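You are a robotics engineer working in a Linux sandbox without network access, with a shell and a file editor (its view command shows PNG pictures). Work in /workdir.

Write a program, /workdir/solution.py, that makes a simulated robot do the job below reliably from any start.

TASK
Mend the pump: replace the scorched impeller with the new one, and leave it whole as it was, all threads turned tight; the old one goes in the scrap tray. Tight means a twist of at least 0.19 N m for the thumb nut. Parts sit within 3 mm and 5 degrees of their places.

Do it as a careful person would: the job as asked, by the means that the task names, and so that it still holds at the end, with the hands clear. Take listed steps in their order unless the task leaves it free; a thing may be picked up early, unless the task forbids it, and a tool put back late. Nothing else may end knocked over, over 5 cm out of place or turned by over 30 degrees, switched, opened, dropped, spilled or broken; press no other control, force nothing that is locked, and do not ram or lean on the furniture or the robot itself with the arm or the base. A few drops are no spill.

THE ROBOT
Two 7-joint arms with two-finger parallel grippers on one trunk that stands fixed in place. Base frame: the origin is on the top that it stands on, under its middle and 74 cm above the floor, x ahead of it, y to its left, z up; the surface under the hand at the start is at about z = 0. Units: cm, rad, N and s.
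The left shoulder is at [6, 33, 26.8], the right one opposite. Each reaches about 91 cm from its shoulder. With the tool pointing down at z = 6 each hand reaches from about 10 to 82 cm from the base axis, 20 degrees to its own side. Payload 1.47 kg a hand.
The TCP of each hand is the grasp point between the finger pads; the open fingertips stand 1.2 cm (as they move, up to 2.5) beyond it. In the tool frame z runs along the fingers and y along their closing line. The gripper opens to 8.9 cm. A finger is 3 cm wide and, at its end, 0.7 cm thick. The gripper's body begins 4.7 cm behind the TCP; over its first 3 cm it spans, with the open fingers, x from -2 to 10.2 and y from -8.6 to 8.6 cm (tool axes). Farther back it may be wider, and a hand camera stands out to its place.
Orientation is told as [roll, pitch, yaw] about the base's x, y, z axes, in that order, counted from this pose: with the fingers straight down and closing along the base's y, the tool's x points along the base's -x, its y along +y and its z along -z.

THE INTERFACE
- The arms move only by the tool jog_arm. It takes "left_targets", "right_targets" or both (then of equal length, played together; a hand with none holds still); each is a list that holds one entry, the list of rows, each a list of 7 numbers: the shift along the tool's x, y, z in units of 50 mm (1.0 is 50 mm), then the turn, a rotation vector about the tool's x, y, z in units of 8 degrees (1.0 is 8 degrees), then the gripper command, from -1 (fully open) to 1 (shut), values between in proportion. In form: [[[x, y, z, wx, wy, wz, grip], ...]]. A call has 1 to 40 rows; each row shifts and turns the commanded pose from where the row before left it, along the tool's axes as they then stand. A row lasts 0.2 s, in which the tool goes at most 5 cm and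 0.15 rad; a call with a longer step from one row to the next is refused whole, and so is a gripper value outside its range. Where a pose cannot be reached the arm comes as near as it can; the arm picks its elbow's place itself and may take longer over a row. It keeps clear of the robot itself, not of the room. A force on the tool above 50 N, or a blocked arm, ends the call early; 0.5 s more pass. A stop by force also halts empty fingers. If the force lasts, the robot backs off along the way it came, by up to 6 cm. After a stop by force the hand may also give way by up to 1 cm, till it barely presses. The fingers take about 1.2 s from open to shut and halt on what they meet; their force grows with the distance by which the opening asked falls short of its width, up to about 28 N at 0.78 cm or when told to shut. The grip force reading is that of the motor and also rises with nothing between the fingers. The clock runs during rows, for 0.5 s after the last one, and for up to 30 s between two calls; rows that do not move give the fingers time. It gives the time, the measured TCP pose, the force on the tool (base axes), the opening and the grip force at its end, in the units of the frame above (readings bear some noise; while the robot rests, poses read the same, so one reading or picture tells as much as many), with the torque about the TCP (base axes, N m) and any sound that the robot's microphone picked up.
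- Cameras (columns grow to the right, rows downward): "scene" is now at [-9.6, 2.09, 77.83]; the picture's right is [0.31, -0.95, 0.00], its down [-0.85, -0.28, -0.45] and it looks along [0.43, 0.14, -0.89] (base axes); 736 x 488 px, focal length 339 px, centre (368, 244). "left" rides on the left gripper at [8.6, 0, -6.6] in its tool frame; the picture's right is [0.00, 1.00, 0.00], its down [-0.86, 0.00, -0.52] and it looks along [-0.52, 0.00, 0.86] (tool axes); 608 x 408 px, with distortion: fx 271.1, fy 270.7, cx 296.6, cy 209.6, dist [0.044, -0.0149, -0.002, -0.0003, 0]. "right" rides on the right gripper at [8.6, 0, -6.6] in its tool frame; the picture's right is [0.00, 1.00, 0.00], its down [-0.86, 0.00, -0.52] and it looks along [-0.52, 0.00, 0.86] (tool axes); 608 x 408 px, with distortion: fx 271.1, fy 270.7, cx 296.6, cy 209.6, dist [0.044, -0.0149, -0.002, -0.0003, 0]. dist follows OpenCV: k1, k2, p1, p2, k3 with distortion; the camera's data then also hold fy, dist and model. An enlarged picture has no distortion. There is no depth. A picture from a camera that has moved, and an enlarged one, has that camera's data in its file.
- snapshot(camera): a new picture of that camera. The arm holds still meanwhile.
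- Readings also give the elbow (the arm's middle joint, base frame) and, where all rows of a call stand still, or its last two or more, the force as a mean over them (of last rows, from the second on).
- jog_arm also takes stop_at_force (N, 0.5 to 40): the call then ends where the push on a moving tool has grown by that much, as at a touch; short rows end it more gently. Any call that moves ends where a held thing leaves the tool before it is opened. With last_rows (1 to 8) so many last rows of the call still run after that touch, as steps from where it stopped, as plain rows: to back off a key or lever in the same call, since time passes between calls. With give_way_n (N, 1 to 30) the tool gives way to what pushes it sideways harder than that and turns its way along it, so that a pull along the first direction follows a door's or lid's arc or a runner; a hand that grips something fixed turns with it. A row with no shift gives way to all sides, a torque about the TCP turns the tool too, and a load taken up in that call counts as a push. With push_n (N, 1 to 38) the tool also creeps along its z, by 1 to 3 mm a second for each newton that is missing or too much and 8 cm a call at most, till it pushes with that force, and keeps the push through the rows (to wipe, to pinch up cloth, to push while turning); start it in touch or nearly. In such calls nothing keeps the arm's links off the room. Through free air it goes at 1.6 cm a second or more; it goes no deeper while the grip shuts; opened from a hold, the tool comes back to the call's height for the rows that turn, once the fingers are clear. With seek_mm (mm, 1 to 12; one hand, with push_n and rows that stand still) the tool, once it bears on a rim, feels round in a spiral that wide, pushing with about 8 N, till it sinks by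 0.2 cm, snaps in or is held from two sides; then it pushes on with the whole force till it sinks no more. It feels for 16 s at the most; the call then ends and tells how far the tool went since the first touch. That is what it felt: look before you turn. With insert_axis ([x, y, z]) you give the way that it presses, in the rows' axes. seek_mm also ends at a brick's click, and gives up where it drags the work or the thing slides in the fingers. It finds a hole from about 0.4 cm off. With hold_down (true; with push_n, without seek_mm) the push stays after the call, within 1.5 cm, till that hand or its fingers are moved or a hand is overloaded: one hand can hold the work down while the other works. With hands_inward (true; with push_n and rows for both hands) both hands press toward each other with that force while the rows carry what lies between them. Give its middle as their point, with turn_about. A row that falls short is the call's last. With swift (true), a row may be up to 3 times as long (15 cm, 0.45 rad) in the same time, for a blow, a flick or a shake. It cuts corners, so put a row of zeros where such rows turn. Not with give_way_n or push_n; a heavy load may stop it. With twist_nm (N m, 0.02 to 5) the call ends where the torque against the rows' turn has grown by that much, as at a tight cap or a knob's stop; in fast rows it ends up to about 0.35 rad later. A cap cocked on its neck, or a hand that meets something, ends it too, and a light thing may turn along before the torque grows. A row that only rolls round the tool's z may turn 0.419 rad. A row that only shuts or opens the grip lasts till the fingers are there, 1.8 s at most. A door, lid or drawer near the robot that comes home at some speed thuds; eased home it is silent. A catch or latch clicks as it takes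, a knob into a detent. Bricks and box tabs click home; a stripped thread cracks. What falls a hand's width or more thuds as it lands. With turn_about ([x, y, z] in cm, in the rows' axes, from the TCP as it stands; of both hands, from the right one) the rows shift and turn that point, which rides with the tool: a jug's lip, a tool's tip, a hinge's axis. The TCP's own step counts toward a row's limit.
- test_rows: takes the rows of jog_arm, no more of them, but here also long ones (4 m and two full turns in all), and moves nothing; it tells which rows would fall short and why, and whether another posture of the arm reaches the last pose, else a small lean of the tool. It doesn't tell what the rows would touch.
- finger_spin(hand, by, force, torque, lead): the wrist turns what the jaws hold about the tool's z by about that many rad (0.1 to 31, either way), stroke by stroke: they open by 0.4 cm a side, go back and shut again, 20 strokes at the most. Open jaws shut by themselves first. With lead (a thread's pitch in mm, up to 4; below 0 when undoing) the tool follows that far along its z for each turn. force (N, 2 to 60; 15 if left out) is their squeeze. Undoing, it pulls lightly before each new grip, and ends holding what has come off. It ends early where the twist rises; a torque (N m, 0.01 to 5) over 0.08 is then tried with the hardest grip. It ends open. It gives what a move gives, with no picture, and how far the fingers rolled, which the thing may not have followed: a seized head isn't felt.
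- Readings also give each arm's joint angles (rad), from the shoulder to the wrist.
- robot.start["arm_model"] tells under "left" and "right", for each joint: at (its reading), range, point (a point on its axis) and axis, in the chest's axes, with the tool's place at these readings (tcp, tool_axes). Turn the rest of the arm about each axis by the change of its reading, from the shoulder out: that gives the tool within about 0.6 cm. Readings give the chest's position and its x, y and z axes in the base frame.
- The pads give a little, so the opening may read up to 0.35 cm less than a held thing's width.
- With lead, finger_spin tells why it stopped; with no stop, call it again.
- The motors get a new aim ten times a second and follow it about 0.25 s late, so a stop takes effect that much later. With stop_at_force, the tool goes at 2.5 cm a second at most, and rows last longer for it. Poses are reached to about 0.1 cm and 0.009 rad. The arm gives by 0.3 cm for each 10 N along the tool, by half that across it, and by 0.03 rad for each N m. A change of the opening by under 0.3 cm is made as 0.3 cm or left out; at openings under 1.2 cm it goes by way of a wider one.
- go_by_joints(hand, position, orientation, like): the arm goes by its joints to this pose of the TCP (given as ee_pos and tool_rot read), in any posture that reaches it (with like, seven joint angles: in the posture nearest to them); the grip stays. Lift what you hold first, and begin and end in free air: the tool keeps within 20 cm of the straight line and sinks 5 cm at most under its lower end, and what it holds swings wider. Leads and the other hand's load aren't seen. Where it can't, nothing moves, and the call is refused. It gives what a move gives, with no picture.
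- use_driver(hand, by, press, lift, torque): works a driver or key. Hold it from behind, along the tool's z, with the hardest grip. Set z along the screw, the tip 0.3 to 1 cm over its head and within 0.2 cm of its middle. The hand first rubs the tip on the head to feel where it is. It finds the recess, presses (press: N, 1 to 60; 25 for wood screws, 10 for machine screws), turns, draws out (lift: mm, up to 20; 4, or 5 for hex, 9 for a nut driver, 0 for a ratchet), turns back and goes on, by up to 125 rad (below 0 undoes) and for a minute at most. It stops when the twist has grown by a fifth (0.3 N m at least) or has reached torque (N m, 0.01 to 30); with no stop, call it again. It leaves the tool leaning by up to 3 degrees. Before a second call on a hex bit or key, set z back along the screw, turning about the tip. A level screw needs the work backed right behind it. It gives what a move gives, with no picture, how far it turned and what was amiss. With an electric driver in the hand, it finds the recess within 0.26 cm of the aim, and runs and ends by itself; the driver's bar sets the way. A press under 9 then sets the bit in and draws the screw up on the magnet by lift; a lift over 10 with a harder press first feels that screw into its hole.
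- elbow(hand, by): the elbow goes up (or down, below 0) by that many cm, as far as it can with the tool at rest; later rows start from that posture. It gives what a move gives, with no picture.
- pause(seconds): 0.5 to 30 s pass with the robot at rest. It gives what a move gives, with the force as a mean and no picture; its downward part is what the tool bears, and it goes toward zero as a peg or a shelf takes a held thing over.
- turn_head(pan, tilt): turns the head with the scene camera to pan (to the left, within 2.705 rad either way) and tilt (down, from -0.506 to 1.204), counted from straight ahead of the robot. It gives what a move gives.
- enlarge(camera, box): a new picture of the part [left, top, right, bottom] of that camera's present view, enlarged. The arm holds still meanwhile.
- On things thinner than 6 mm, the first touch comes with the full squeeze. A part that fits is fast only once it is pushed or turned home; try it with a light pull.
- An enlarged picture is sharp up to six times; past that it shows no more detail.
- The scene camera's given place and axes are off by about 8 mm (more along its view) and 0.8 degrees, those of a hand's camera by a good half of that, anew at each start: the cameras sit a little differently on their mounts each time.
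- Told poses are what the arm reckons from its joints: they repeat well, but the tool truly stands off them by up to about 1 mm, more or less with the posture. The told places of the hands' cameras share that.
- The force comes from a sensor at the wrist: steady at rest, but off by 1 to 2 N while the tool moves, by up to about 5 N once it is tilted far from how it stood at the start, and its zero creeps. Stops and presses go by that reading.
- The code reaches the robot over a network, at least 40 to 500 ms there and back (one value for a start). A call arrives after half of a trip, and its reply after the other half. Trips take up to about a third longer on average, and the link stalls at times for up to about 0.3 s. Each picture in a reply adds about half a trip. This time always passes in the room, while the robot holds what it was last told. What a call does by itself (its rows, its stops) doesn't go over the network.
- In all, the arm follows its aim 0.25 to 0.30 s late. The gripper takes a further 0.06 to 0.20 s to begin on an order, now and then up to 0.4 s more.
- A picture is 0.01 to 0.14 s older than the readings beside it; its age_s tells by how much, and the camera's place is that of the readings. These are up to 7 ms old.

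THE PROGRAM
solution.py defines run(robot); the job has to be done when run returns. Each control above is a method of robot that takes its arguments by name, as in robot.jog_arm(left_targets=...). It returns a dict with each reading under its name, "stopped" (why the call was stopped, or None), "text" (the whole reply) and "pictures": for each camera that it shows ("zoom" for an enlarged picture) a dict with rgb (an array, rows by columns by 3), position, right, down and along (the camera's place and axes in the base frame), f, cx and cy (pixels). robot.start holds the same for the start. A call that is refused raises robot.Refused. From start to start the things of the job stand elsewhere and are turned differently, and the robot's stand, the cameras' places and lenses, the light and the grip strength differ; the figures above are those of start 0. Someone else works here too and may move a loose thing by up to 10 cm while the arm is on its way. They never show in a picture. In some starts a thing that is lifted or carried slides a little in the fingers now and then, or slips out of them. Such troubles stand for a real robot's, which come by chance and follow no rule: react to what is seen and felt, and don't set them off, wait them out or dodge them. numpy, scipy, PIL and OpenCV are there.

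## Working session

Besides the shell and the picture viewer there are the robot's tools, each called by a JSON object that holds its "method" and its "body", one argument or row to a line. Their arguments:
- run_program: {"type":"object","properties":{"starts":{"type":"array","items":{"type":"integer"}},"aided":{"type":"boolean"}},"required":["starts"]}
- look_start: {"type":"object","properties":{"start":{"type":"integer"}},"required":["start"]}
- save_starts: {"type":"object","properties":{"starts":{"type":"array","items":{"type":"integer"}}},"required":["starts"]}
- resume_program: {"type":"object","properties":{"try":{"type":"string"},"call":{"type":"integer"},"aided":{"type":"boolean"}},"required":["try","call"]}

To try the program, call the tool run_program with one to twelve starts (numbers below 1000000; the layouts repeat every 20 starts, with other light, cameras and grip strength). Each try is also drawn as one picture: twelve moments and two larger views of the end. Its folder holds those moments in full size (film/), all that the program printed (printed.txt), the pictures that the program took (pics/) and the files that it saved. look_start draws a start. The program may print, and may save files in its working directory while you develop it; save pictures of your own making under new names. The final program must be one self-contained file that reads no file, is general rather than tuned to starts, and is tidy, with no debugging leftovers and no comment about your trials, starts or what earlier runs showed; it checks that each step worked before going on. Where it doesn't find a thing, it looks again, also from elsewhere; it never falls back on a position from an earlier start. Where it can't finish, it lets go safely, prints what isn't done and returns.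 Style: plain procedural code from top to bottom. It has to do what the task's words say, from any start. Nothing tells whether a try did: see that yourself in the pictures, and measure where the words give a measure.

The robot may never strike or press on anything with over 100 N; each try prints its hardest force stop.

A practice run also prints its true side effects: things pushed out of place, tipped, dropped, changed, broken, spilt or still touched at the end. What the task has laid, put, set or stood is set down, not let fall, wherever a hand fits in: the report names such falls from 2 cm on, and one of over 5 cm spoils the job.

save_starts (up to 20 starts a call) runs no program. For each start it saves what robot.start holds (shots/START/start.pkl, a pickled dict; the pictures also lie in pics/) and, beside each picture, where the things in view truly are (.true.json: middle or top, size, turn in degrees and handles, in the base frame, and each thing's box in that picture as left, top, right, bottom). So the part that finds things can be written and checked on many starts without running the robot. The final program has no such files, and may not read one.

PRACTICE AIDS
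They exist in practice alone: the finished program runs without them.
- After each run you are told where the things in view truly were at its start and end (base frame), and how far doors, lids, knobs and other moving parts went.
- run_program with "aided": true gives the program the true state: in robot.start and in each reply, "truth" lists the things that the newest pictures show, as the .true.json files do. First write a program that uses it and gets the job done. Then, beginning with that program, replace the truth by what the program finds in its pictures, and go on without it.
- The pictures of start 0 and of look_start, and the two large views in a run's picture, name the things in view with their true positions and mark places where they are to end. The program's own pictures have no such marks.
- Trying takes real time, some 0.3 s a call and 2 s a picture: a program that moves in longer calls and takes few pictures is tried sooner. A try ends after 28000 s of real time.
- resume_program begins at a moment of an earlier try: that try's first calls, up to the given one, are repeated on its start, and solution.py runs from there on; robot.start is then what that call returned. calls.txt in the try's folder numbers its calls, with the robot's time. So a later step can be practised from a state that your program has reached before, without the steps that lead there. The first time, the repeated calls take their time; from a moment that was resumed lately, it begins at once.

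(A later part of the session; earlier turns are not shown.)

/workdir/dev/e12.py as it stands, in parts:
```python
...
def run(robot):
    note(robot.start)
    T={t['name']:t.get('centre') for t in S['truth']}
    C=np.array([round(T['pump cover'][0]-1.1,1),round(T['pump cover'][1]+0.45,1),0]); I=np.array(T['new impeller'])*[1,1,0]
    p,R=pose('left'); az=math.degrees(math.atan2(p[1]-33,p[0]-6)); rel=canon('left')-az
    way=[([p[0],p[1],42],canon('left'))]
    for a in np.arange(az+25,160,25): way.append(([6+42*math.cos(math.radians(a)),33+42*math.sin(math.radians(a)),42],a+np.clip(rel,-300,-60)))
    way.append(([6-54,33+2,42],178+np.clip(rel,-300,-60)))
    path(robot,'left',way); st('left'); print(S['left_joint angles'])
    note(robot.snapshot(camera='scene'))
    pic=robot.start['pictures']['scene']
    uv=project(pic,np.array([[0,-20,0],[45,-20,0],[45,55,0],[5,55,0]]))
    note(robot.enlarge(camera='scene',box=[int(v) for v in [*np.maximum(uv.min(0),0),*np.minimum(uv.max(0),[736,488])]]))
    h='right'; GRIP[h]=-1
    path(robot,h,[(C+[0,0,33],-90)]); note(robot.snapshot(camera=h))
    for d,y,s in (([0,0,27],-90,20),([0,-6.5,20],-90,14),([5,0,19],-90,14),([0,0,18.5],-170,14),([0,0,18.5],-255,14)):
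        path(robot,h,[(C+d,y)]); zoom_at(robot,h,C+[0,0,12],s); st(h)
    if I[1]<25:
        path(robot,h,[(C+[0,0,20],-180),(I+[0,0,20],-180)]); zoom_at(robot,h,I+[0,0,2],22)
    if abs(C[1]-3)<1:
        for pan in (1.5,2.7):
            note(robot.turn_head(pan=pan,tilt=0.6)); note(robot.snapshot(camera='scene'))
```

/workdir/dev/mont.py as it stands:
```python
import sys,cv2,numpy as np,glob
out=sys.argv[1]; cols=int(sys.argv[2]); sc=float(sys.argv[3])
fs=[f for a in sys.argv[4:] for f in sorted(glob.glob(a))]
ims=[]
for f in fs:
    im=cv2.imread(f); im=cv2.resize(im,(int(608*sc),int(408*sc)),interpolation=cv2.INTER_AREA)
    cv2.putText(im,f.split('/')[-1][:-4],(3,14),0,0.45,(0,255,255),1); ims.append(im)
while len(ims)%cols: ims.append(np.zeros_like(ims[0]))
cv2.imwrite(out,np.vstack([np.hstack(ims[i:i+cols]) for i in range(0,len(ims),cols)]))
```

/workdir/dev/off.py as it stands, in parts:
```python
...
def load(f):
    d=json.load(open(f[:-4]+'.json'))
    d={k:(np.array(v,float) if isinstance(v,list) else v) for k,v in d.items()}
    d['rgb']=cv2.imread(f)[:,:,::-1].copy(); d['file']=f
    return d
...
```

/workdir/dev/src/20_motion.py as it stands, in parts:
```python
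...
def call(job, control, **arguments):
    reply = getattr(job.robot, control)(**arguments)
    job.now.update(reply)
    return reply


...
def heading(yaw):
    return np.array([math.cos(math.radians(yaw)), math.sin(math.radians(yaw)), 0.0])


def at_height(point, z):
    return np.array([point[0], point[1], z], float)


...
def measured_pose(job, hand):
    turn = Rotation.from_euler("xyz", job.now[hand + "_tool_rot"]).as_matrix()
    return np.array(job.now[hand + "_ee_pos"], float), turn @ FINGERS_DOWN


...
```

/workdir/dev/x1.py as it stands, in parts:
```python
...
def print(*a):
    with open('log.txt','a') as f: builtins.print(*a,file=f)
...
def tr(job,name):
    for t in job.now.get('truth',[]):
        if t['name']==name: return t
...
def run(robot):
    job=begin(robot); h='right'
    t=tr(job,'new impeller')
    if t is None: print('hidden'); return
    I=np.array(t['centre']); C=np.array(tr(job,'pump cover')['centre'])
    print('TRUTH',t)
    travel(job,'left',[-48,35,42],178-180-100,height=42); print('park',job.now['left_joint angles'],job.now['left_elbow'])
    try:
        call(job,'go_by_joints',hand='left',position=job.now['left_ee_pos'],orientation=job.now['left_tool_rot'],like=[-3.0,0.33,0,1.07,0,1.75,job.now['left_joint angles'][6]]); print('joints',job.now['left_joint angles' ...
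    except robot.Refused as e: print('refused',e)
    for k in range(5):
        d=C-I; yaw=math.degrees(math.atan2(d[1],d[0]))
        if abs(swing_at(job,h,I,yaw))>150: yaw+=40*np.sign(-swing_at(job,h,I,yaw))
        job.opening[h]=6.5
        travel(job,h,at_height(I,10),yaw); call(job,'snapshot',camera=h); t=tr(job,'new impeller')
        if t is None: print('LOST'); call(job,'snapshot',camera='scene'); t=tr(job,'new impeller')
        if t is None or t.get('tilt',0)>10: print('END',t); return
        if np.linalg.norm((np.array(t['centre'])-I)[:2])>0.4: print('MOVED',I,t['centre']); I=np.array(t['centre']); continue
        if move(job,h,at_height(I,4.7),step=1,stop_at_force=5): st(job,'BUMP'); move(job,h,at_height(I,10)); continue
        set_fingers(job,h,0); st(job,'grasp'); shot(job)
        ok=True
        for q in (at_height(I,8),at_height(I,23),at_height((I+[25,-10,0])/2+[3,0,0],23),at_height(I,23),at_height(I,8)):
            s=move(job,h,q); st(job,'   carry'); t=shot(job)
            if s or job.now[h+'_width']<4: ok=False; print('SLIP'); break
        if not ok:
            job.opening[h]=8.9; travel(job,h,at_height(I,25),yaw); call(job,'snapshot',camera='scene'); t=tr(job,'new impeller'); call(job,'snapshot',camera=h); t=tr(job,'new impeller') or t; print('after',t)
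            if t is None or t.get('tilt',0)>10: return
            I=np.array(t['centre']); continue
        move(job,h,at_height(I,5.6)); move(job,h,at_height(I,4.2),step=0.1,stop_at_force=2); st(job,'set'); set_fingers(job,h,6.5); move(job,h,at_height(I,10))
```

{"method": "run_program", "body": {
  "starts": [102,103,104,107,108,110,114,115,116,117,119],
  "aided": true
}}

```text
start 102: the program ran to its end; ended at 143 s after 98 calls; force stops 0; side effects: none; picture: runs/018_start102/film.png
truly, at the start (base frame, cm): new impeller middle [18.8, -7.3, 1.8], turned -146.0 degrees; pump cover middle [29.6, 7.5, 11.4], turned -90.0 degrees; thumb nut middle [33.7, 8.0, 11.3], turned -90.0 degrees; thumb nut middle [26.3, 12.7, 11.3], turned -90.0 degrees; thumb nut middle [25.5, 3.7, 11.3], turned -90.0 degrees; scrap top [29.0, 26.5, 0.4], turned -86.0 degrees; scrap tray middle [29.0, 26.5, 1.3], turned -86.0 degrees; pump leaflet middle [63.7, 11.9, 13.3], turned -94.0 degrees; copper elbow middle [46.5, 55.0, 1.4], turned 130.0 degrees
truly, at the end (base frame, cm): new impeller middle [19.1, -7.2, 1.8], turned -146.0 degrees; pump cover middle [29.6, 7.5, 11.4], turned -90.0 degrees; thumb nut middle [33.7, 8.0, 11.3], turned -90.0 degrees; thumb nut middle [26.3, 12.7, 11.3], turned -90.0 degrees; thumb nut middle [25.5, 3.7, 11.3], turned -90.0 degrees; scrap top [29.0, 26.5, 0.4], turned -86.0 degrees; scrap tray middle [29.0, 26.5, 1.3], turned -86.0 degrees; chiller plate middle [35.5, -46.4, 1.5], turned 0.0 degrees

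start 103: the program ran to its end; ended at 111 s after 98 calls; force stops 0; side effects: none; picture: runs/018_start103/film.png
truly, at the start (base frame, cm): new impeller middle [12.8, -3.8, 1.8], turned -109.0 degrees; pump cover middle [29.6, 7.6, 11.4], turned -90.0 degrees; thumb nut middle [33.7, 8.0, 11.3], turned -90.0 degrees; thumb nut middle [26.3, 12.7, 11.3], turned -90.0 degrees; thumb nut middle [25.5, 3.7, 11.3], turned -90.0 degrees; pump leaflet middle [54.4, 4.0, 13.3], turned -95.0 degrees; copper elbow middle [46.5, 55.0, 1.4], turned 130.0 degrees; masking tape middle [66.0, 47.0, 1.3], turned -65.0 degrees; scrap tray middle [20.7, 33.6, 1.3], turned -105.0 degrees
truly, at the end (base frame, cm): new impeller middle [13.0, -3.6, 1.8], turned -111.0 degrees; pump cover middle [29.6, 7.6, 11.4], turned -90.0 degrees; thumb nut middle [33.7, 8.0, 11.3], turned -90.0 degrees; thumb nut middle [26.3, 12.7, 11.3], turned -90.0 degrees; thumb nut middle [25.5, 3.7, 11.3], turned -90.0 degrees; scrap top [20.7, 33.6, 0.4], turned -105.0 degrees; scrap tray middle [20.7, 33.6, 1.3], turned -105.0 degrees; pump leaflet middle [54.4, 4.0, 13.3], turned -95.0 degrees

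start 104: the program ran to its end; ended at 117 s after 97 calls; force stops 0; side effects: none; picture: runs/018_start104/film.png
truly, at the start (base frame, cm): new impeller middle [23.8, 3.8, 1.8], turned 110.0 degrees; thrust bush middle [23.5, 23.0, 10.8], turned -90.0 degrees; pump cover middle [24.6, 22.5, 11.4], turned -90.0 degrees; thumb nut middle [28.7, 23.0, 11.3], turned -90.0 degrees; thumb nut middle [21.3, 27.7, 11.3], turned -90.0 degrees; thumb nut middle [20.5, 18.7, 11.3], turned -90.0 degrees; scrap top [22.1, 46.8, 0.4], turned -115.0 degrees; scrap tray middle [22.1, 46.8, 1.3], turned -115.0 degrees; pump leaflet middle [48.8, 25.9, 13.3], turned -84.0 degrees; copper elbow middle [41.5, 70.0, 1.4], turned 130.0 degrees
truly, at the end (base frame, cm): new impeller middle [23.8, 3.8, 1.8], turned 110.0 degrees; pump cover middle [24.6, 22.5, 11.4], turned -90.0 degrees; thumb nut middle [28.7, 23.0, 11.3], turned -90.0 degrees; thumb nut middle [21.3, 27.7, 11.3], turned -90.0 degrees; thumb nut middle [20.5, 18.7, 11.3], turned -90.0 degrees; scrap top [22.1, 46.8, 0.4], turned -115.0 degrees; pump leaflet middle [48.8, 25.9, 13.3], turned -84.0 degrees; chiller plate middle [30.5, -31.4, 1.5], turned 0.0 degrees; scrap tray middle [22.1, 46.8, 1.3], turned -115.0 degrees; chiller plate middle [30.5, -39.6, 1.5], turned 0.0 degrees
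truly, parts that move: tool box lid turns from 0 (shut) to 105 (open) degrees: -0 at the start, -0 to -0 on the way, -0 at the end

start 107: the program ran to its end; ended at 118 s after 99 calls; force stops 0; side effects: none; picture: runs/018_start107/film.png
truly, at the start (base frame, cm): new impeller middle [21.8, -9.5, 1.8], turned 154.0 degrees; pump cover middle [19.6, 2.6, 11.4], turned -90.0 degrees; thumb nut middle [23.7, 3.0, 11.3], turned -90.0 degrees; thumb nut middle [16.3, 7.7, 11.3], turned -90.0 degrees; thumb nut middle [15.5, -1.3, 11.3], turned -90.0 degrees; scrap top [31.3, 30.8, 0.4], turned -83.0 degrees; scrap tray middle [31.3, 30.8, 1.3], turned -83.0 degrees; pump leaflet middle [54.1, 1.3, 13.3], turned -91.0 degrees; copper elbow middle [36.5, 50.0, 1.4], turned 130.0 degrees; masking tape middle [56.0, 42.0, 1.3], turned -65.0 degrees
truly, at the end (base frame, cm): new impeller middle [21.8, -9.5, 1.8], turned 156.0 degrees; pump cover middle [19.6, 2.6, 11.4], turned -90.0 degrees; thumb nut middle [23.7, 3.0, 11.3], turned -90.0 degrees; thumb nut middle [16.3, 7.7, 11.3], turned -90.0 degrees; thumb nut middle [15.5, -1.3, 11.3], turned -90.0 degrees; scrap top [31.3, 30.8, 0.4], turned -83.0 degrees; pump leaflet middle [54.1, 1.3, 13.3], turned -91.0 degrees; scrap tray middle [31.3, 30.8, 1.3], turned -83.0 degrees; chiller plate middle [25.5, -51.4, 1.5], turned 0.0 degrees

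start 108: the program ran to its end; ended at 160 s after 98 calls; force stops 0; side effects: none; picture: runs/018_start108/film.png
truly, at the start (base frame, cm): new impeller middle [22.1, -0.3, 1.8], turned 117.0 degrees; pump cover middle [24.6, 12.6, 11.4], turned -90.0 degrees; thumb nut middle [28.7, 13.0, 11.3], turned -90.0 degrees; thumb nut middle [21.3, 17.7, 11.3], turned -90.0 degrees; thumb nut middle [20.5, 8.7, 11.3], turned -90.0 degrees; scrap top [28.6, 29.5, 0.4], turned -159.0 degrees; pump leaflet middle [52.9, 16.9, 13.3], turned -104.0 degrees; copper elbow middle [41.5, 60.0, 1.4], turned 130.0 degrees; masking tape middle [61.0, 52.0, 1.3], turned -65.0 degrees; scrap tray middle [28.6, 29.5, 1.3], turned -159.0 degrees; outlet fitting middle [5.5, 64.0, 1.4], turned -3.0 degrees
truly, at the end (base frame, cm): new impeller middle [22.1, -0.3, 1.8], turned 118.0 degrees; pump cover middle [24.6, 12.6, 11.4], turned -90.0 degrees; thumb nut middle [28.7, 13.0, 11.3], turned -90.0 degrees; thumb nut middle [21.3, 17.7, 11.3], turned -90.0 degrees; thumb nut middle [20.5, 8.7, 11.3], turned -90.0 degrees; scrap top [28.6, 29.5, 0.4], turned -159.0 degrees; scrap tray middle [28.6, 29.5, 1.3], turned -159.0 degrees; pump leaflet middle [52.9, 16.9, 13.3], turned -104.0 degrees; chiller plate middle [30.5, -41.4, 1.5], turned 0.0 degrees

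start 110: the program ran to its end; ended at 131 s after 98 calls; force stops 0; side effects: none; picture: runs/018_start110/film.png
truly, at the start (base frame, cm): new impeller middle [21.2, 1.6, 1.8], turned -164.0 degrees; pump cover middle [24.6, 12.6, 11.4], turned -90.0 degrees; thumb nut middle [28.7, 13.0, 11.3], turned -90.0 degrees; thumb nut middle [21.3, 17.7, 11.3], turned -90.0 degrees; thumb nut middle [20.5, 8.7, 11.3], turned -90.0 degrees; scrap top [25.1, 47.3, 0.4], turned -125.0 degrees; pump leaflet middle [49.1, 11.2, 13.3], turned -101.0 degrees; scrap tray middle [25.1, 47.3, 1.3], turned -125.0 degrees; copper elbow middle [41.5, 60.0, 1.4], turned 130.0 degrees
truly, at the end (base frame, cm): new impeller middle [21.4, 1.5, 1.8], turned -157.0 degrees; pump cover middle [24.6, 12.6, 11.4], turned -90.0 degrees; thumb nut middle [28.7, 13.0, 11.3], turned -90.0 degrees; thumb nut middle [21.3, 17.7, 11.3], turned -90.0 degrees; thumb nut middle [20.5, 8.7, 11.3], turned -90.0 degrees; scrap top [25.1, 47.3, 0.4], turned -125.0 degrees; pump leaflet middle [49.1, 11.2, 13.3], turned -101.0 degrees; chiller plate middle [30.5, -41.4, 1.5], turned 0.0 degrees

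start 114: the program ran to its end; ended at 126 s after 99 calls; force stops 0; side effects: none; picture: runs/018_start114/film.png
truly, at the start (base frame, cm): new impeller middle [31.9, -9.5, 1.8], turned -111.0 degrees; thrust bush middle [28.5, 3.0, 10.8], turned -90.0 degrees; pump cover middle [29.6, 2.5, 11.4], turned -90.0 degrees; thumb nut middle [33.7, 3.0, 11.3], turned -90.0 degrees; thumb nut middle [26.3, 7.7, 11.3], turned -90.0 degrees; thumb nut middle [25.5, -1.3, 11.3], turned -90.0 degrees; scrap top [37.7, 17.9, 0.4], turned 132.0 degrees; scrap tray middle [37.7, 17.9, 1.3], turned 132.0 degrees; pump leaflet middle [65.5, 3.8, 13.3], turned -87.0 degrees
truly, at the end (base frame, cm): new impeller middle [31.8, -9.4, 1.8], turned -109.0 degrees; thrust bush middle [28.5, 3.0, 10.8], turned -90.0 degrees; pump cover middle [29.6, 2.5, 11.4], turned -90.0 degrees; thumb nut middle [33.7, 3.0, 11.3], turned -90.0 degrees; thumb nut middle [26.3, 7.7, 11.3], turned -90.0 degrees; thumb nut middle [25.5, -1.3, 11.3], turned -90.0 degrees; scrap top [37.7, 17.9, 0.4], turned 132.0 degrees; scrap tray middle [37.7, 17.9, 1.3], turned 132.0 degrees; pump leaflet middle [65.5, 3.8, 13.3], turned -87.0 degrees; chiller plate middle [35.5, -51.4, 1.5], turned 0.0 degrees

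start 115: the program ran to its end; ended at 112 s after 97 calls; force stops 0; side effects: none; picture: runs/018_start115/film.png
truly, at the start (base frame, cm): new impeller middle [18.6, 1.8, 1.8], turned -59.0 degrees; thrust bush middle [28.5, 13.0, 10.8], turned -90.0 degrees; pump cover middle [29.6, 12.5, 11.4], turned -90.0 degrees; thumb nut middle [33.7, 13.0, 11.3], turned -90.0 degrees; thumb nut middle [26.3, 17.7, 11.3], turned -90.0 degrees; thumb nut middle [25.5, 8.7, 11.3], turned -90.0 degrees; scrap top [23.4, 42.6, 0.4], turned -76.0 degrees; copper elbow middle [46.5, 60.0, 1.4], turned 130.0 degrees; pump leaflet middle [57.2, 14.8, 13.3], turned -79.0 degrees; scrap tray middle [23.4, 42.6, 1.3], turned -76.0 degrees
truly, at the end (base frame, cm): new impeller middle [18.8, 1.9, 1.8], turned -58.0 degrees; pump cover middle [29.6, 12.5, 11.4], turned -90.0 degrees; thumb nut middle [33.7, 13.0, 11.3], turned -90.0 degrees; thumb nut middle [26.3, 17.7, 11.3], turned -90.0 degrees; thumb nut middle [25.5, 8.7, 11.3], turned -90.0 degrees; scrap top [23.4, 42.6, 0.4], turned -76.0 degrees; pump leaflet middle [57.2, 14.8, 13.3], turned -79.0 degrees; scrap tray middle [23.4, 42.6, 1.3], turned -76.0 degrees

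start 116: the program ran to its end; ended at 110 s after 88 calls; force stops 0; side effects: none; picture: runs/018_start116/film.png
truly, at the start (base frame, cm): new impeller middle [21.8, -5.6, 1.8], turned 55.0 degrees; pump cover middle [29.6, 7.6, 11.4], turned -90.0 degrees; thumb nut middle [33.7, 8.0, 11.3], turned -90.0 degrees; thumb nut middle [26.3, 12.7, 11.3], turned -90.0 degrees; thumb nut middle [25.5, 3.7, 11.3], turned -90.0 degrees; scrap top [26.5, 43.9, 0.4], turned -96.0 degrees; pump leaflet middle [62.3, 8.5, 13.3], turned -76.0 degrees; scrap tray middle [26.5, 43.9, 1.3], turned -96.0 degrees; copper elbow middle [46.5, 55.0, 1.4], turned 130.0 degrees
truly, at the end (base frame, cm): new impeller middle [14.8, -1.1, 1.8], turned 56.0 degrees; pump cover middle [29.6, 7.6, 11.4], turned -90.0 degrees; thumb nut middle [33.7, 8.0, 11.3], turned -90.0 degrees; thumb nut middle [26.3, 12.7, 11.3], turned -90.0 degrees; thumb nut middle [25.5, 3.7, 11.3], turned -90.0 degrees; scrap top [26.5, 43.9, 0.4], turned -96.0 degrees

start 117: the program ran to its end; ended at 118 s after 98 calls; force stops 0; side effects: none; picture: runs/018_start117/film.png
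truly, at the start (base frame, cm): new impeller middle [34.4, 1.0, 1.8], turned 7.0 degrees; thrust bush middle [23.5, 13.0, 10.8], turned -90.0 degrees; pump cover middle [24.6, 12.5, 11.4], turned -90.0 degrees; thumb nut middle [28.7, 13.0, 11.3], turned -90.0 degrees; thumb nut middle [21.3, 17.7, 11.3], turned -90.0 degrees; thumb nut middle [20.5, 8.7, 11.3], turned -90.0 degrees; scorched impeller middle [23.5, 13.0, 8.4], turned -90.0 degrees; scrap top [24.1, 48.3, 0.4], turned -121.0 degrees; scrap tray middle [24.1, 48.3, 1.3], turned -121.0 degrees; copper elbow middle [41.5, 60.0, 1.4], turned 130.0 degrees; masking tape middle [61.0, 52.0, 1.3], turned -65.0 degrees; pump leaflet middle [58.8, 9.5, 13.3], turned -91.0 degrees
truly, at the end (base frame, cm): new impeller middle [34.3, 1.0, 1.8], turned 9.0 degrees; pump cover middle [24.6, 12.5, 11.4], turned -90.0 degrees; thumb nut middle [28.7, 13.0, 11.3], turned -90.0 degrees; thumb nut middle [21.3, 17.7, 11.3], turned -90.0 degrees; thumb nut middle [20.5, 8.7, 11.3], turned -90.0 degrees; scrap top [24.1, 48.3, 0.4], turned -121.0 degrees; pump leaflet middle [58.8, 9.5, 13.3], turned -91.0 degrees; chiller plate middle [30.5, -41.4, 1.5], turned 0.0 degrees
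truly, parts that move: tool box lid turns from 0 (shut) to 105 (open) degrees: -0 at the start, -0 to -0 on the way, -0 at the end

start 119: the program ran to its end; ended at 140 s after 98 calls; force stops 0; side effects: none; picture: runs/018_start119/film.png
truly, at the start (base frame, cm): new impeller middle [34.2, -6.7, 1.8], turned 83.0 degrees; thrust bush middle [28.5, 18.0, 10.8], turned -90.0 degrees; pump cover middle [29.6, 17.6, 11.4], turned -90.0 degrees; thumb nut middle [33.7, 18.0, 11.3], turned -90.0 degrees; thumb nut middle [26.3, 22.7, 11.3], turned -90.0 degrees; thumb nut middle [25.5, 13.7, 11.3], turned -90.0 degrees; pump leaflet middle [53.0, 14.8, 13.3], turned -95.0 degrees; copper elbow middle [46.5, 65.0, 1.4], turned 130.0 degrees; scrap tray middle [27.8, 47.6, 1.3], turned -103.0 degrees; masking tape middle [66.0, 57.0, 1.3], turned -65.0 degrees
truly, at the end (base frame, cm): new impeller middle [34.2, -6.7, 1.8], turned 83.0 degrees; pump cover middle [29.6, 17.6, 11.4], turned -90.0 degrees; thumb nut middle [33.7, 18.0, 11.3], turned -90.0 degrees; thumb nut middle [26.3, 22.7, 11.3], turned -90.0 degrees; thumb nut middle [25.5, 13.7, 11.3], turned -90.0 degrees; scrap top [27.8, 47.6, 0.4], turned -103.0 degrees; pump leaflet middle [53.0, 14.8, 13.3], turned -95.0 degrees; chiller plate middle [35.5, -36.4, 1.5], turned 0.0 degrees; chiller plate middle [35.5, -44.6, 1.5], turned 0.0 degrees; tool box middle [65.5, -31.0, 6.2], turned -88.0 degrees; tool box lid middle [65.4, -31.0, 16.7], turned to -0.0 degrees (shut 0.0, open 105.0); plate rest middle [35.5, -48.7, 0.6], turned -90.0 degrees
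truly, parts that move: tool box lid turns from 0 (shut) to 105 (open) degrees: -0 at the start, -0 to -0 on the way, -0 at the end
```

```bash
cd /workdir; grep -m1 '^set' runs/017_start106/log.txt | cut -c60-; for d in runs/018_*; do echo $d $(grep -E '^joints|refused' $d/log.txt | cut -c1-40) $(grep -cE 'carry' $d/log.txt); grep -E 'SLIP|MOVED|LOST|END|BUMP|after|thud' $d/log.txt | cut -c1-250; grep 'rel' $d/log.txt | sed 's/.*rel//; s/[][]//g' | awk '{if(NR>1 && (($3-z)^2+($1-x)^2+($2-y)^2>0.04)) print "   jump",NR,$0; x=$1;y=$2;z=$3}'; done
```

```text
 27.7 stopped in row 12 (right hand): the force on the tool changed by as much as was asked; the commanded pose now lies on the row's line, as far along as the tool got 
runs/018_start102 joints [-3.007, 0.321, -0.138, 1.073, 0. 25
runs/018_start103 joints [-3.009, 0.328, -0.133, 1.059, 0. 25
runs/018_start104 joints [-3.009, 0.321, -0.133, 1.07, 0.0 25
runs/018_start107 joints [-3.014, 0.321, -0.124, 1.072, 0. 25
runs/018_start108 joints [-2.997, 0.309, -0.147, 1.091, 0. 25
runs/018_start110 joints [-3.007, 0.325, -0.138, 1.065, 0. 25
   jump 12   0.19  0.01 -6.23
   jump 13   0.03  0.02 -2.92
   jump 14   0.03  0.   -3.39
   jump 19   0.02 -0.08 -2.94
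runs/018_start114 joints [-3.016, 0.312, -0.124, 1.093, 0. 25
runs/018_start115 joints [-3.014, 0.328, -0.134, 1.059, 0. 25
runs/018_start116 joints [-3.014, 0.318, -0.127, 1.077, 0. 21
SLIP
after {'name': 'new impeller', 'centre': [14.7, -1.1, 1.8], 'size': [4.8, 4.8, 3.7], 'yaw': 55.0, 'tilt': 0, 'foot_top_z': [0.0, 3.7]}
   jump 13  -7.13  4.61 -2.89
   jump 14  -7.13  4.59 -6.23
   jump 15   0.08  0.   -2.93
runs/018_start117 joints [-3.009, 0.318, -0.131, 1.077, 0. 25
   jump 7  -0.15  0.1  -2.88
   jump 13   0.05 -0.04 -2.92
   jump 19  -0.12  0.06 -2.96
runs/018_start119 joints [-3.012, 0.314, -0.133, 1.086, 0. 25
```

```bash
cd /workdir; sed -n 27,46p runs/018_start110/log.txt | cut -c1-150; echo; sed -n 28,37p runs/018_start116/log.txt | cut -c1-170; ls runs/018_start110/pics | grep png | sed -n 14,24p | tr '\n' ' '; grep -n . runs/018_start110/calls.txt | sed -n 38,50p | cut -c1-200
```

```text
   carry t 54.9 p [21.11, 1.59, 8.03] F [-0.1, -0.2, 0.0] w 4.8 g 0.6  
      truth [21.3, 1.6, 1.8] -157.0 0 rel [ 0.19  0.01 -6.23]
set t 59.5 p [21.08, 1.6, 6.11] F [-0.2, -0.1, 0.2] w 0.0 g 22.2 stopped in row 15 (right hand): the force on the tool changed by as much as was asked
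grasp t 70.0 p [21.17, 1.58, 4.72] F [0.0, -0.4, 0.4] w 4.84 g 27.3  
      truth [21.2, 1.6, 1.8] -157.0 0 rel [ 0.03  0.02 -2.92]
   carry t 71.2 p [21.17, 1.5, 7.99] F [-0.2, 0.0, -1.2] w 4.84 g 27.7  
      truth [21.2, 1.5, 4.6] -157.0 0 rel [ 0.03  0.   -3.39]
   carry t 73.0 p [21.16, 1.52, 22.94] F [0.0, 0.1, -1.1] w 4.84 g 27.4  
      truth [21.2, 1.6, 19.6] -157.0 0 rel [ 0.04  0.08 -3.34]
   carry t 74.4 p [26.09, -4.32, 23.01] F [0.0, 0.0, -1.1] w 4.84 g 28.0  
      truth [26.1, -4.3, 19.6] -157.0 0 rel [ 0.01  0.02 -3.41]
   carry t 75.8 p [21.11, 1.58, 23.02] F [-0.1, 0.2, -1.0] w 4.84 g 27.7  
      truth [21.2, 1.6, 19.6] -157.0 0 rel [ 0.09  0.02 -3.42]
   carry t 77.6 p [21.12, 1.58, 8.04] F [-0.3, 0.2, -0.9] w 4.84 g 27.6  
      truth [21.1, 1.5, 4.6] -157.0 0 rel [-0.02 -0.08 -3.44]
set t 80.7 p [21.16, 1.56, 5.24] F [0.0, -0.1, 0.0] w 4.84 g 27.6 stopped in row 6 (right hand): the force on the tool changed by as much as was asked
grasp t 91.0 p [21.18, 1.68, 4.74] F [0.3, -0.1, 0.1] w 4.84 g 27.2  
      truth [21.2, 1.6, 1.8] -157.0 0 rel [ 0.02 -0.08 -2.94]
   carry t 92.2 p [21.2, 1.62, 8.06] F [-0.1, 0.4, -0.8] w 4.84 g 27.3  
      truth [21.3, 1.6, 5.1] -157.0 0 rel [ 0.1  -0.02 -2.96]

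      truth [21.8, -5.6, 5.1] 55.0 0 rel [ 0.04  0.01 -2.89]
set t 52.4 p [21.77, -5.57, 4.75] F [0.0, -0.1, 0.2] w 4.92 g 27.4 stopped in row 12 (right hand): the force on the tool changed by as much as was asked; the commanded po
grasp t 62.9 p [21.83, -5.71, 4.69] F [-0.1, -0.1, 0.2] w 0.0 g 22.6  
      truth [14.7, -1.1, 1.8] 55.0 0 rel [-7.13  4.61 -2.89]
   carry t 63.9 p [21.83, -5.69, 8.03] F [-0.4, 0.0, 0.0] w 0.0 g 22.8  
      truth [14.7, -1.1, 1.8] 55.0 0 rel [-7.13  4.59 -6.23]
SLIP
after {'name': 'new impeller', 'centre': [14.7, -1.1, 1.8], 'size': [4.8, 4.8, 3.7], 'yaw': 55.0, 'tilt': 0, 'foot_top_z': [0.0, 3.7]}
grasp t 73.7 p [14.72, -1.2, 4.73] F [-0.3, -0.6, 0.7] w 4.92 g 27.6  
      truth [14.8, -1.2, 1.8] 56.0 0 rel [ 0.08  0.   -2.93]
038_zoom.png 040_zoom.png 043_zoom.png 045_zoom.png 053_right.png 057_zoom.png 059_zoom.png 061_zoom.png 063_zoom.png 066_zoom.png 068_zoom.png 38:38 55.9 s jog_arm
39:39 59.5 s jog_arm
40:40 61.4 s jog_arm
41:41 62.4 s jog_arm
42:42 64.9 s jog_arm
43:43 65.1 s snapshot
44:44 68.0 s jog_arm
45:45 70.0 s jog_arm
46:46 70.2 s enlarge
47:47 71.2 s jog_arm
48:48 71.4 s enlarge
49:49 73.0 s jog_arm
50:50 73.2 s enlarge
```

```bash
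cd /workdir; sed -n 17,27p runs/018_start110/log.txt | cut -c1-150; python dev/mont.py /tmp/a.png 4 0.6 runs/018_start110/pics/0{31,33,35,37,38,40,46,48}_zoom.png 2>&1 | tail -1; ls runs/018_start110/pics | grep png | tr '\n' ' ' | cut -c1-400
```

```text
grasp t 47.0 p [21.1, 1.57, 4.79] F [0.0, 0.1, 0.2] w 4.96 g 27.0  
      truth [21.2, 1.4, 1.8] -164.0 0 rel [ 0.1  -0.17 -2.99]
   carry t 48.2 p [21.06, 1.51, 7.97] F [0.0, 0.1, -1.2] w 4.96 g 27.4  
      truth [21.2, 1.4, 5.1] -164.0 0 rel [ 0.14 -0.11 -2.87]
   carry t 50.2 p [21.1, 1.56, 23.01] F [-0.2, -0.1, -1.3] w 4.96 g 27.2  
      truth [21.2, 1.4, 20.1] -164.0 0 rel [ 0.1  -0.16 -2.91]
   carry t 51.6 p [26.05, -4.3, 23.01] F [0.3, -0.2, -0.8] w 4.96 g 27.8  
      truth [26.1, -4.4, 20.1] -164.0 0 rel [ 0.05 -0.1  -2.91]
   carry t 53.0 p [21.13, 1.6, 23.07] F [0.0, -0.1, -0.8] w 4.96 g 26.9  
      truth [21.2, 1.5, 20.2] -164.0 0 rel [ 0.07 -0.1  -2.87]
   carry t 54.9 p [21.11, 1.59, 8.03] F [-0.1, -0.2, 0.0] w 4.8 g 0.6  
000_left.png 000_right.png 000_scene.png 007_right.png 011_zoom.png 013_zoom.png 015_zoom.png 017_zoom.png 020_zoom.png 022_zoom.png 029_right.png 033_zoom.png 036_zoom.png 038_zoom.png 040_zoom.png 043_zoom.png 045_zoom.png 053_right.png 057_zoom.png 059_zoom.png 061_zoom.png 063_zoom.png 066_zoom.png 068_zoom.png 075_right.png 079_zoom.png 081_zoom.png 084_zoom.png 086_zoom.png 088_zoom.png 091_
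```

```bash
cd /workdir/dev/src; cat > 10_head.py <<'E'
"""Replaces the pump's scorched impeller with the new one. Units: cm, degrees, N and N m."""
import math
from types import SimpleNamespace

import cv2
import numpy as np
from scipy.ndimage import distance_transform_edt, maximum_filter
from scipy.optimize import least_squares
from scipy.spatial.transform import Rotation

HANDS = ("right", "left")
FINGERS_DOWN = np.diag([-1.0, 1.0, -1.0])
FULL_OPENING = 8.9
TRAVEL_HEIGHT = 23.0
MAX_SWING = 160
REST = {"left": ([-48.0, 35.0, 42.0], -100.0), "right": ([38.0, -33.0, 38.0], -90.0)}
LEFT_REST_JOINTS = [-3.0, 0.33, 0.0, 1.07, 0.0, 1.75, -1.75]

STUD_RADIUS = 5.2
PUMP_RADIUS, PUMP_HEIGHT = 7.3, 13.7
THREAD_PITCH = 0.08
TIGHT, TIGHT_ENOUGH = 0.28, 0.22

# Heights count from a part's underside. rings: (radius, height) of its round edges.
# grasp: the TCP's height to hold it. seat, rim: its underside's height in the pump,
# and where it would land if it missed its shaft or studs.
KINDS = {
    "nut": SimpleNamespace(
        rings=[(1.17, 3.3)], colour="gold", radius=1.25, reach=1.25, height=3.3,
        grasp=4.6, width=2.5, opening=3.7, seat=9.6, rim=10.8),
    "cover": SimpleNamespace(
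        rings=[(1.09, 4.7), (1.35, 4.7), (3.10, 2.02), (3.40, 1.67)], colour="grey", radius=3.4,
        reach=7.3, height=4.7, grasp=5.1, width=2.8, opening=4.5, seat=9.0, rim=10.8),
    "bush": SimpleNamespace(
        rings=[(0.34, 1.02), (0.90, 1.02)], colour="black", radius=0.9, reach=0.9, height=1.0,
        grasp=2.75, width=1.7, opening=3.2, seat=10.28, rim=11.8),
    "new impeller": SimpleNamespace(
        rings=[(0.34, 3.72), (0.78, 3.72), (2.48, 2.8)], colour="grey", radius=2.5, reach=2.5,
        height=3.7, grasp=4.8, width=4.9, opening=6.2, seat=6.55, rim=11.8),
    "old impeller": SimpleNamespace(
        rings=[(0.34, 3.72), (0.78, 3.72), (2.48, 2.8)], colour="brown", radius=2.5, reach=2.5,
        height=3.7, grasp=4.87, width=4.9, opening=6.2, seat=6.55, rim=11.8),
}

CELL = 0.25
BENCH = np.stack(np.meshgrid(np.arange(-10, 62, CELL), np.arange(-35, 70, CELL), [0.0],
                             indexing="ij"), -1)[:, :, 0]


class Unfinished(Exception):
    """A step could not be done."""


E
cat > 30_vision.py <<'E'
# ---------------------------------------------------------------- pictures

def make_view(camera, picture):
    return SimpleNamespace(
        camera=camera, rgb=np.asarray(picture["rgb"], np.float32), origin=np.array(picture["position"], float),
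        axes=np.array([picture["right"], picture["down"], picture["along"]], float).T,
        f=picture["f"], centre=np.array([picture["cx"], picture["cy"]]) - 0.5)


def project(view, mount, points):
    """Pixels of points; mount corrects the camera's given place and axes."""
    axes = view.axes @ Rotation.from_rotvec(mount[3:6]).as_matrix()
    local = (points - view.origin - view.axes @ mount[:3]) @ axes
    return view.centre + view.f * local[..., :2] / np.maximum(local[..., 2:], 0.01)


def look(job, camera, point=None, span=None):
    """An undistorted picture: of span cm round a point, or of all that the camera sees."""
    whole = make_view(camera, job.robot.start["pictures"][camera])
    size = np.array(whole.rgb.shape[1::-1])
    box = np.array([[0, 0], size])
    if point is not None:
        if camera in HANDS:
            (place, axes), (first_place, first_axes) = measured_pose(job, camera), job.first_pose[camera]
            whole.origin = place + axes @ first_axes.T @ (whole.origin - first_place)
            whole.axes = axes @ first_axes.T @ whole.axes
        depth = max((point - whole.origin) @ whole.axes[:, 2], 1.0)
        half = size / 2 * np.clip(whole.f * span / depth / size[1], 1 / 6, 1)
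        middle = np.clip(project(whole, job.mount[camera], point), half, size - half)
        box = np.array([middle - half, middle + half])
    reply = call(job, "enlarge", camera=camera, box=[int(round(edge)) for edge in box.ravel()])
    return make_view(camera, reply["pictures"]["zoom"])


def sample(image, pixels, outside=0.0):
    grid = np.clip(pixels, -9, 9999).astype(np.float32).reshape(len(pixels), -1, 2)
    values = cv2.remap(image, grid[..., 0], grid[..., 1], cv2.INTER_LINEAR, borderValue=[outside] * 4)
    return values.reshape(pixels.shape[:-1] + image.shape[2:])


def tones(view):
    """Redness, yellowness and brightness, as logarithms."""
    red, green, blue = cv2.split(np.log(cv2.GaussianBlur(view.rgb, (0, 0), 0.8) + 4))
    return cv2.merge([red - green, green - blue, green])


def learn_wood(job, view):
    """The bench top's colour is this camera's standard for all other colours."""
    seen = sample(tones(view), project(view, job.mount[view.camera], BENCH[80:190:2, ::2]), np.nan)
    seen = seen[np.isfinite(seen).all(-1)]
    warm = seen[(seen[:, 1] > np.percentile(seen[:, 1], 80) - 0.15)]
    job.wood[view.camera] = np.median(warm, axis=0)


def colours(job, view, points):
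    """For each colour, where the view shows it at these points."""
    seen = sample(tones(view), project(view, job.mount[view.camera], points), np.nan)
    red, yellow, light = np.moveaxis(seen - job.wood[view.camera], -1, 0)
    wood = (np.abs(red) < 0.09) & (yellow > -0.15) & (yellow < 0.22) & (light > -1.1)
    return {"seen": np.isfinite(light), "wood": wood, "gold": yellow > 0.35,
            "grey": (yellow <= -0.15) & (light > -0.75), "black": ~wood & (yellow < 0) & (light < -0.6),
            "brown": (red > 0.13) & (yellow <= 0.35)}


def disc_mean(mask, radius):
    steps = np.arange(-int(radius / CELL), int(radius / CELL) + 1) * CELL
    disc = (np.hypot(*np.meshgrid(steps, steps)) <= radius).astype(np.float32)
    return cv2.filter2D(mask.astype(np.float32), -1, disc / disc.sum())


def patch_scores(mask, radius):
    """How well each cell lies in a round patch of that radius with none of the like around it."""
    inner, outer = radius + 0.8, radius + 2.0
    around = (disc_mean(mask, outer) * outer ** 2 - disc_mean(mask, inner) * inner ** 2) / (outer ** 2 - inner ** 2)
    return disc_mean(mask, radius * 0.85) - 1.3 * around


def peaks(scores, least):
    cells = np.argwhere((scores == maximum_filter(scores, 13)) & (scores > least))
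    return [BENCH[i, j] for i, j in sorted(cells, key=lambda cell: -scores[tuple(cell)])]


def spot_part(job, view, kind):
    """Places on the bench where a patch has this kind's colour and size, the likeliest first."""
    mask = colours(job, view, BENCH + [0, 0, kind.height * 0.7])[kind.colour]
    return peaks(patch_scores(mask, kind.radius), 0.35)


def spot_pump(job, view):
    """Middle and yaw of the likeliest triangle of brass knobs, or None."""
    knobs = patch_scores(colours(job, view, BENCH + [0, 0, 12.9])["gold"], 1.25)
    knobs = maximum_filter(disc_mean(knobs, 0.5), 3)
    best, found = 0.0, None
    for yaw in range(0, 120, 4):
        shifts = [np.rint(-STUD_RADIUS / CELL * heading(yaw + turn)[:2]).astype(int) for turn in (0, 120, 240)]
        three = np.array([np.roll(knobs, shift, (0, 1)) for shift in shifts])
        scores = cv2.GaussianBlur((three.mean(0) + three.min(0) - np.maximum(knobs, 0)) / 2, (0, 0), 1)
        if scores.max() > max(best, 0.35):
            best, found = scores.max(), (BENCH.reshape(-1, 3)[scores.argmax()], yaw)
    return found


def spot_tray(job, view):
    """Middle and yaw of the yellow tray, or None unless the view shows nearly all of it."""
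    mask = colours(job, view, BENCH + [0, 0, 2.0])["gold"].astype(np.uint8)
    mask = cv2.morphologyEx(mask, cv2.MORPH_CLOSE, np.ones((3, 3), np.uint8))
    mask = cv2.morphologyEx(mask, cv2.MORPH_OPEN, np.ones((3, 3), np.uint8))
    for contour in cv2.findContours(mask, cv2.RETR_EXTERNAL, cv2.CHAIN_APPROX_SIMPLE)[0]:
        solid = cv2.drawContours(np.zeros_like(mask), [cv2.convexHull(contour)], 0, 1, -1)
        middle, sides, angle = cv2.minAreaRect(np.argwhere(solid).astype(np.float32))
        short, long = sorted(np.array(sides) * CELL)
        if 9.5 < short < 13.5 and 11.5 < long < 16 and solid.sum() > 0.8 * sides[0] * sides[1]:
            return BENCH[0, 0] + at_height(middle, 0) * CELL, angle
    return None


# ---------------------------------------------------------------- fitting round edges

def ring_points(rings, count=48):
    """Points (ring, point, xyz) on level rings given as (x, y, z, radius)."""
    angles = np.linspace(0, 2 * np.pi, count, endpoint=False)
    circle = np.stack([np.cos(angles), np.sin(angles), 0 * angles], -1)
    rings = np.array(rings, float)
    return rings[:, None, :3] + rings[:, None, 3:] * circle


def part_points(kind, studs=()):
    """A part's round edges about its underside's middle; with studs, the cover's holes as well."""
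    holes = [(*stud[:2], 0.5, 0.38) for stud in studs]
    return ring_points([(0, 0, z, radius) for radius, z in kind.rings] + holes)


def pump_points(stud_angles):
    nut, cover = KINDS["nut"], KINDS["cover"]
    knobs = [part_points(nut) + at_height(STUD_RADIUS * heading(angle), nut.seat) for angle in stud_angles]
    return np.concatenate([part_points(cover) + [0, 0, cover.seat]] + knobs)


def posed(points, pose):
    """pose: x, y, z and yaw."""
    return points @ Rotation.from_euler("z", pose[3], degrees=True).as_matrix().T + pose[:3]


def normals(pixels):
    along = np.roll(pixels, -1, -2) - np.roll(pixels, 1, -2)
    return along[..., ::-1] * [1, -1] / np.maximum(np.linalg.norm(along, axis=-1, keepdims=True), 1e-6)


def best_match(view, mount, points, pose, reach, heights=(0,), yaws=(0,)):
    """The pose, within reach of the given one, at which most of the rings lie along edges."""
    pixels = project(view, mount, posed(points, pose))
    scale = view.f / np.linalg.norm(pose[:3] + points[0].mean(0) - view.origin)
    step = max(reach / 22, 1.5 / scale)
    smooth = cv2.GaussianBlur(np.sqrt(view.rgb), (0, 0), 0.6 * step * scale)
    slopes = [cv2.Sobel(smooth, cv2.CV_32F, *order) * step * scale / 8 for order in ((1, 0), (0, 1))]
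    steps = np.arange(-reach, reach + step / 2, step)
    shifts = np.array([(x, y, 0) for x in steps for y in steps if math.hypot(x, y) <= reach])
    best, found = -1.0, None
    for height in heights:
        for yaw in yaws:
            trial = pose + [0, 0, height, yaw]
            across = normals(project(view, mount, posed(points, trial)))[:, ::2, None, :]
            pixels = project(view, mount, posed(points[:, ::2], trial) + shifts[:, None, None])
            dx, dy = (sample(slope, pixels) for slope in slopes)
            on = np.linalg.norm(dx * across[..., 0] + dy * across[..., 1], axis=-1)
            off = np.linalg.norm(dy * across[..., 0] - dx * across[..., 1], axis=-1)
            scores = (np.maximum(on - off, 0) / (on + off + 0.2)).mean((1, 2))
            if scores.max() > best:
                best, found = scores.max(), trial + [*shifts[scores.argmax()], 0]
    return found


def nearest_edges(view, pixels, window):
    """For each pixel of a ring: the strongest edge across it, its direction and whether there is one."""
    across = normals(pixels)
    offsets = np.arange(-window - 0.5, window + 0.51, 0.25)
    smooth = cv2.GaussianBlur(np.sqrt(view.rgb), (0, 0), 0.8)
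    profile = sample(smooth, pixels[..., None, :] + across[..., None, :] * offsets[:, None], np.nan)
    slope = np.linalg.norm(profile[..., 4:, :] - profile[..., :-4, :], axis=-1)
    inside = np.isfinite(slope).all(-1)
    slope, offsets = np.nan_to_num(slope), offsets[2:-2]
    top, strength = slope.argmax(-1), slope.max(-1)
    weights = np.maximum(slope - 0.7 * strength[..., None], 0) * (np.abs(offsets - offsets[top][..., None]) < 1.6)
    shift = (weights * offsets).sum(-1) / (weights.sum(-1) + 1e-9)
    real = inside & (strength > 0.2) & (top > 0) & (top < len(offsets) - 1)
    return pixels + across * shift[..., None], across, real


def fit_edges(views, outline, values, spread):
    """Changes the values, each by about its spread at most, till outline(view, values) lies on
    the edges. Gives them with the share of the outline that then does."""
    first = np.array(values, float)
    for window in (6, 4, 3, 2):
        edges = [nearest_edges(view, outline(view, values), window) for view in views]

        def misfit(change):
            gaps = [((outline(view, first + change * spread) - edge) * across).sum(-1)[real]
                    for view, (edge, across, real) in zip(views, edges)]
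            softened = np.concatenate(gaps) / (window / 4)
            return np.concatenate([np.sign(softened) * np.sqrt(np.log1p(softened ** 2)), change])

        values = first + spread * least_squares(misfit, (values - first) / spread, max_nfev=12).x
    gaps = [np.abs(((outline(view, values) - edge) * across).sum(-1))
            for view, (edge, across, _) in zip(views, edges)]
    return values, np.mean([real & (gap < 1.2) for gap, (_, _, real) in zip(gaps, edges)])


def fit_pose(job, view, points, pose, spread):
    mount = job.mount[view.camera]
    return fit_edges([view], lambda view, values: project(view, mount, posed(points, values)),
                     pose, np.maximum(spread, 1e-6))


def fit_pump(job, views, middle, yaw):
    """Finds the pump's middle, its studs' angles and the hand camera's true mount, all at once."""
    angles = yaw + np.array([0.0, 120.0, 240.0])
    points = pump_points(angles)
    targets = []
    for view in views:
        pose = best_match(view, job.mount["right"], points[:4], np.array([*middle, 0]), 2.0, (-0.6, 0, 0.6))
        pose = fit_pose(job, view, points[:4], pose, [1, 1, 1, 0])[0]
        targets.append(project(view, job.mount["right"], posed(points[:4], pose)))

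    def outline(view, values):
        return project(view, values[:6], pump_points(values[8:]) + at_height(values[6:8], 0))

    def misfit(change):
        gaps = [outline(view, first + change * spread)[:4] - target for view, target in zip(views, targets)]
        return np.concatenate([np.ravel(gaps) / 10, change])

    first = np.array([*job.mount["right"], *middle[:2], *angles])
    spread = np.array([0.3] * 3 + [0.006] * 3 + [1.0] * 2 + [5.0] * 3)
    values = first + spread * least_squares(misfit, 0 * first, loss="soft_l1", f_scale=0.3).x
    for index, angle in enumerate(angles):
        knob = at_height(values[6:8], KINDS["nut"].seat) + STUD_RADIUS * heading(angle)
        knob = best_match(views[0], values[:6], part_points(KINDS["nut"]), np.array([*knob, 0]), 1.2)
        values[8 + index] = math.degrees(math.atan2(*(knob[:2] - values[6:8])[::-1]))
    return fit_edges(views, outline, values, spread)


E
cat > ../offl.py <<'E'
import sys,glob,json,types,pickle,time,numpy as np,cv2
src=''.join(open(f).read() for f in sorted(glob.glob('/workdir/dev/src/*.py')))
exec(compile(src,'main','exec'))
def ld(f,camera):
    d=json.load(open(f[:-4]+'.json')); d['rgb']=cv2.imread(f)[:,:,::-1].copy(); v=make_view(camera,d); v.file=f; return v
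def newjob(): return SimpleNamespace(mount={c:np.zeros(6) for c in ('scene','left','right')},wood={})
def truths(s):
    T={}
    for f in glob.glob(f'/workdir/shots/{s%20}/**/*.true.json',recursive=True):
        j=json.load(open(f))
        for t in (j if isinstance(j,list) else j.get('things',j.get('truth',[]))): T[t['name']]=t
    return T
def draw(v,px,col=(0,255,0),im=None):
    im=v.rgb.astype(np.uint8).copy() if im is None else im
    for u,w in px.reshape(-1,2):
        if abs(u)<5000 and abs(w)<5000: cv2.circle(im,(int(round(u*16)),int(round(w*16))),10,col,-1,cv2.LINE_AA,4)
    return im
def sheet(ims,cols,out='/tmp/a.png',sc=1):
    ims=[cv2.resize(i,(int(608*sc),int(410*sc)),interpolation=cv2.INTER_AREA) for i in ims]
    while len(ims)%cols: ims.append(np.zeros_like(ims[0]))
    cv2.imwrite(out,np.vstack([np.hstack(ims[i:i+cols]) for i in range(0,len(ims),cols)])[:,:,::-1])
E
cat > /tmp/v1.py <<'E'
exec(open('/workdir/dev/offl.py').read())
np.set_printoptions(precision=3,suppress=True,linewidth=200)
ims=[]
for s in (20,21,23,24,25,27,28,33,34,38):
    t0=time.time()
    job=newjob(); d=f'/workdir/runs/015_start{s}/pics/'; T=truths(s)
    zs=sorted(glob.glob(d+'*zoom.png')); head=ld(zs[0],'scene'); learn_wood(job,head)
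    C=np.array(T['pump cover']['centre'][:2])+[-1.1,.45]; C=np.round(C*2)/2
    p=spot_pump(job,head); im=spot_part(job,head,KINDS['new impeller']); tr=spot_tray(job,head)
    wide=ld(sorted(glob.glob(d+'*right.png'))[1],'right'); learn_wood(job,wide)
    views=[ld(f,'right') for f in zs[1:6]]
    p2=spot_pump(job,views[0])
    print(s,'pump',p[0][:2]-C,p[1],p2[0][:2]-C,p2[1],'imp',[np.round(i[:2]-T['new impeller']['centre'][:2],1).tolist() for i in im[:3]] if 'new impeller' in T else im[:3],'tray',tr and (np.round(tr[0][:2]-T['scrap tray']['centre'][:2],1),round(tr[1])))
    v,q=fit_pump(job,views,*p2)
    print('    ',v[:6],v[6:8]-C,v[8:],round(q,2),job.wood['right'],round(time.time()-t0,1))
    for k in (0,3): ims.append(draw(views[k],project(views[k],v[:6],pump_points(v[8:])+at_height(v[6:8],0))))
sheet(ims[:12],4,sc=0.66)
E
python /tmp/v1.py
```

```text
20 pump [-0.25 -0.25] 116 [0.  0.5] 116 imp [[0.2, -0.4], [-17.5, -11.2], [23.5, -18.6]] tray (array([-0.2, -0.9]), 81)
     [-0.07   0.093  0.868  0.001 -0.002 -0.   ] [-0.06 -0.07] [ 114.965 -125.225    0.149] 0.72 [0.251 0.343 4.565] 1.1
21 pump [-0.5  -0.25] 116 [-0.25  0.  ] 116 imp [[0.1, 0.2], [-8.2, -11.4], [-9.0, -39.1]] tray (array([-0.5, -0.9]), 35)
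     [ 0.053 -0.227 -0.059 -0.001  0.002 -0.002] [-0.053 -0.02 ] [ 114.9   -124.824    0.042] 0.72 [0.198 0.249 4.652] 1.1
23 pump [-0.75  1.  ] 116 [0. 0.] 116 imp [[0.4, 0.8], [-5.1, -23.2], [0.7, -31.2]] tray (array([-0.5,  0.7]), 76)
     [ 0.11  -0.03  -0.098  0.007 -0.003 -0.008] [-0.041  0.1  ] [ 115.233 -124.913    0.392] 0.71 [0.204 0.291 4.676] 1.0
24 pump [-0.25 -1.25] 116 [0.5 0.5] 116 imp [[-0.1, -1.0], [0.2, -1.5], [0.2, -1.3]] tray None
     [-0.623  0.065  1.011  0.001  0.003  0.009] [-0.02  -0.061] [ 115.134 -125.318    0.082] 0.71 [0.195 0.334 4.368] 1.0
25 pump [1.25 0.  ] 116 [0.25 1.  ] 116 imp [[1.8, -0.7], [1.8, -0.5], [1.8, -0.2]] tray None
     [-0.094  0.654  0.016  0.001  0.    -0.001] [0.037 0.044] [ 114.778 -125.303   -0.135] 0.7 [0.198 0.314 4.376] 1.0
27 pump [-0.25 -0.5 ] 116 [0.  0.5] 116 imp [[-0.6, -1.2], [-0.6, -1.0], [-0.3, -1.5]] tray (array([ 0.2, -0.3]), 6)
     [-0.242 -0.008  0.101 -0.005  0.001  0.009] [-0.062  0.041] [ 114.988 -125.406   -0.088] 0.73 [0.227 0.32  4.571] 1.0
28 pump [0.  0.5] 116 [ 0.25 -0.25] 116 imp [[-0.1, 0.9], [0.1, 0.6], [0.1, 0.9]] tray None
     [-0.191 -0.294 -0.481  0.003 -0.01   0.006] [-0.031 -0.1  ] [ 114.97  -125.506   -0.004] 0.74 [0.142 0.215 4.784] 1.0
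33 pump [0.25 0.25] 116 [-0.25 -0.25] 116 imp [[-0.5, 0.1], [-0.5, 0.3], [-0.3, -0.4]] tray (array([-0.1,  0.9]), 27)
     [ 0.183 -0.409  0.069  0.001 -0.004 -0.003] [-0.091  0.001] [ 115.266 -124.831    0.224] 0.75 [0.198 0.288 4.392] 1.0
34 pump [-0.75 -1.  ] 116 [-0.25  0.  ] 116 imp [[-0.6, -1.5], [-0.4, -1.8], [-0.4, -1.5]] tray (array([-0.5, -1.5]), 43)
     [ 0.438 -0.239  0.302 -0.004 -0.006 -0.004] [-0.042 -0.057] [ 115.111 -125.219   -0.084] 0.74 [0.179 0.328 4.507] 1.0
38 pump [-0.5  -0.75] 116 [-0.25 -0.75] 116 imp [[-0.6, -0.8], [-0.4, -1.0], [-0.4, -0.8]] tray None
     [ 0.243 -0.651 -0.129  0.004  0.006 -0.005] [ 0.027 -0.098] [ 114.915 -125.47    -0.159] 0.73 [0.216 0.316 4.371] 1.0
```

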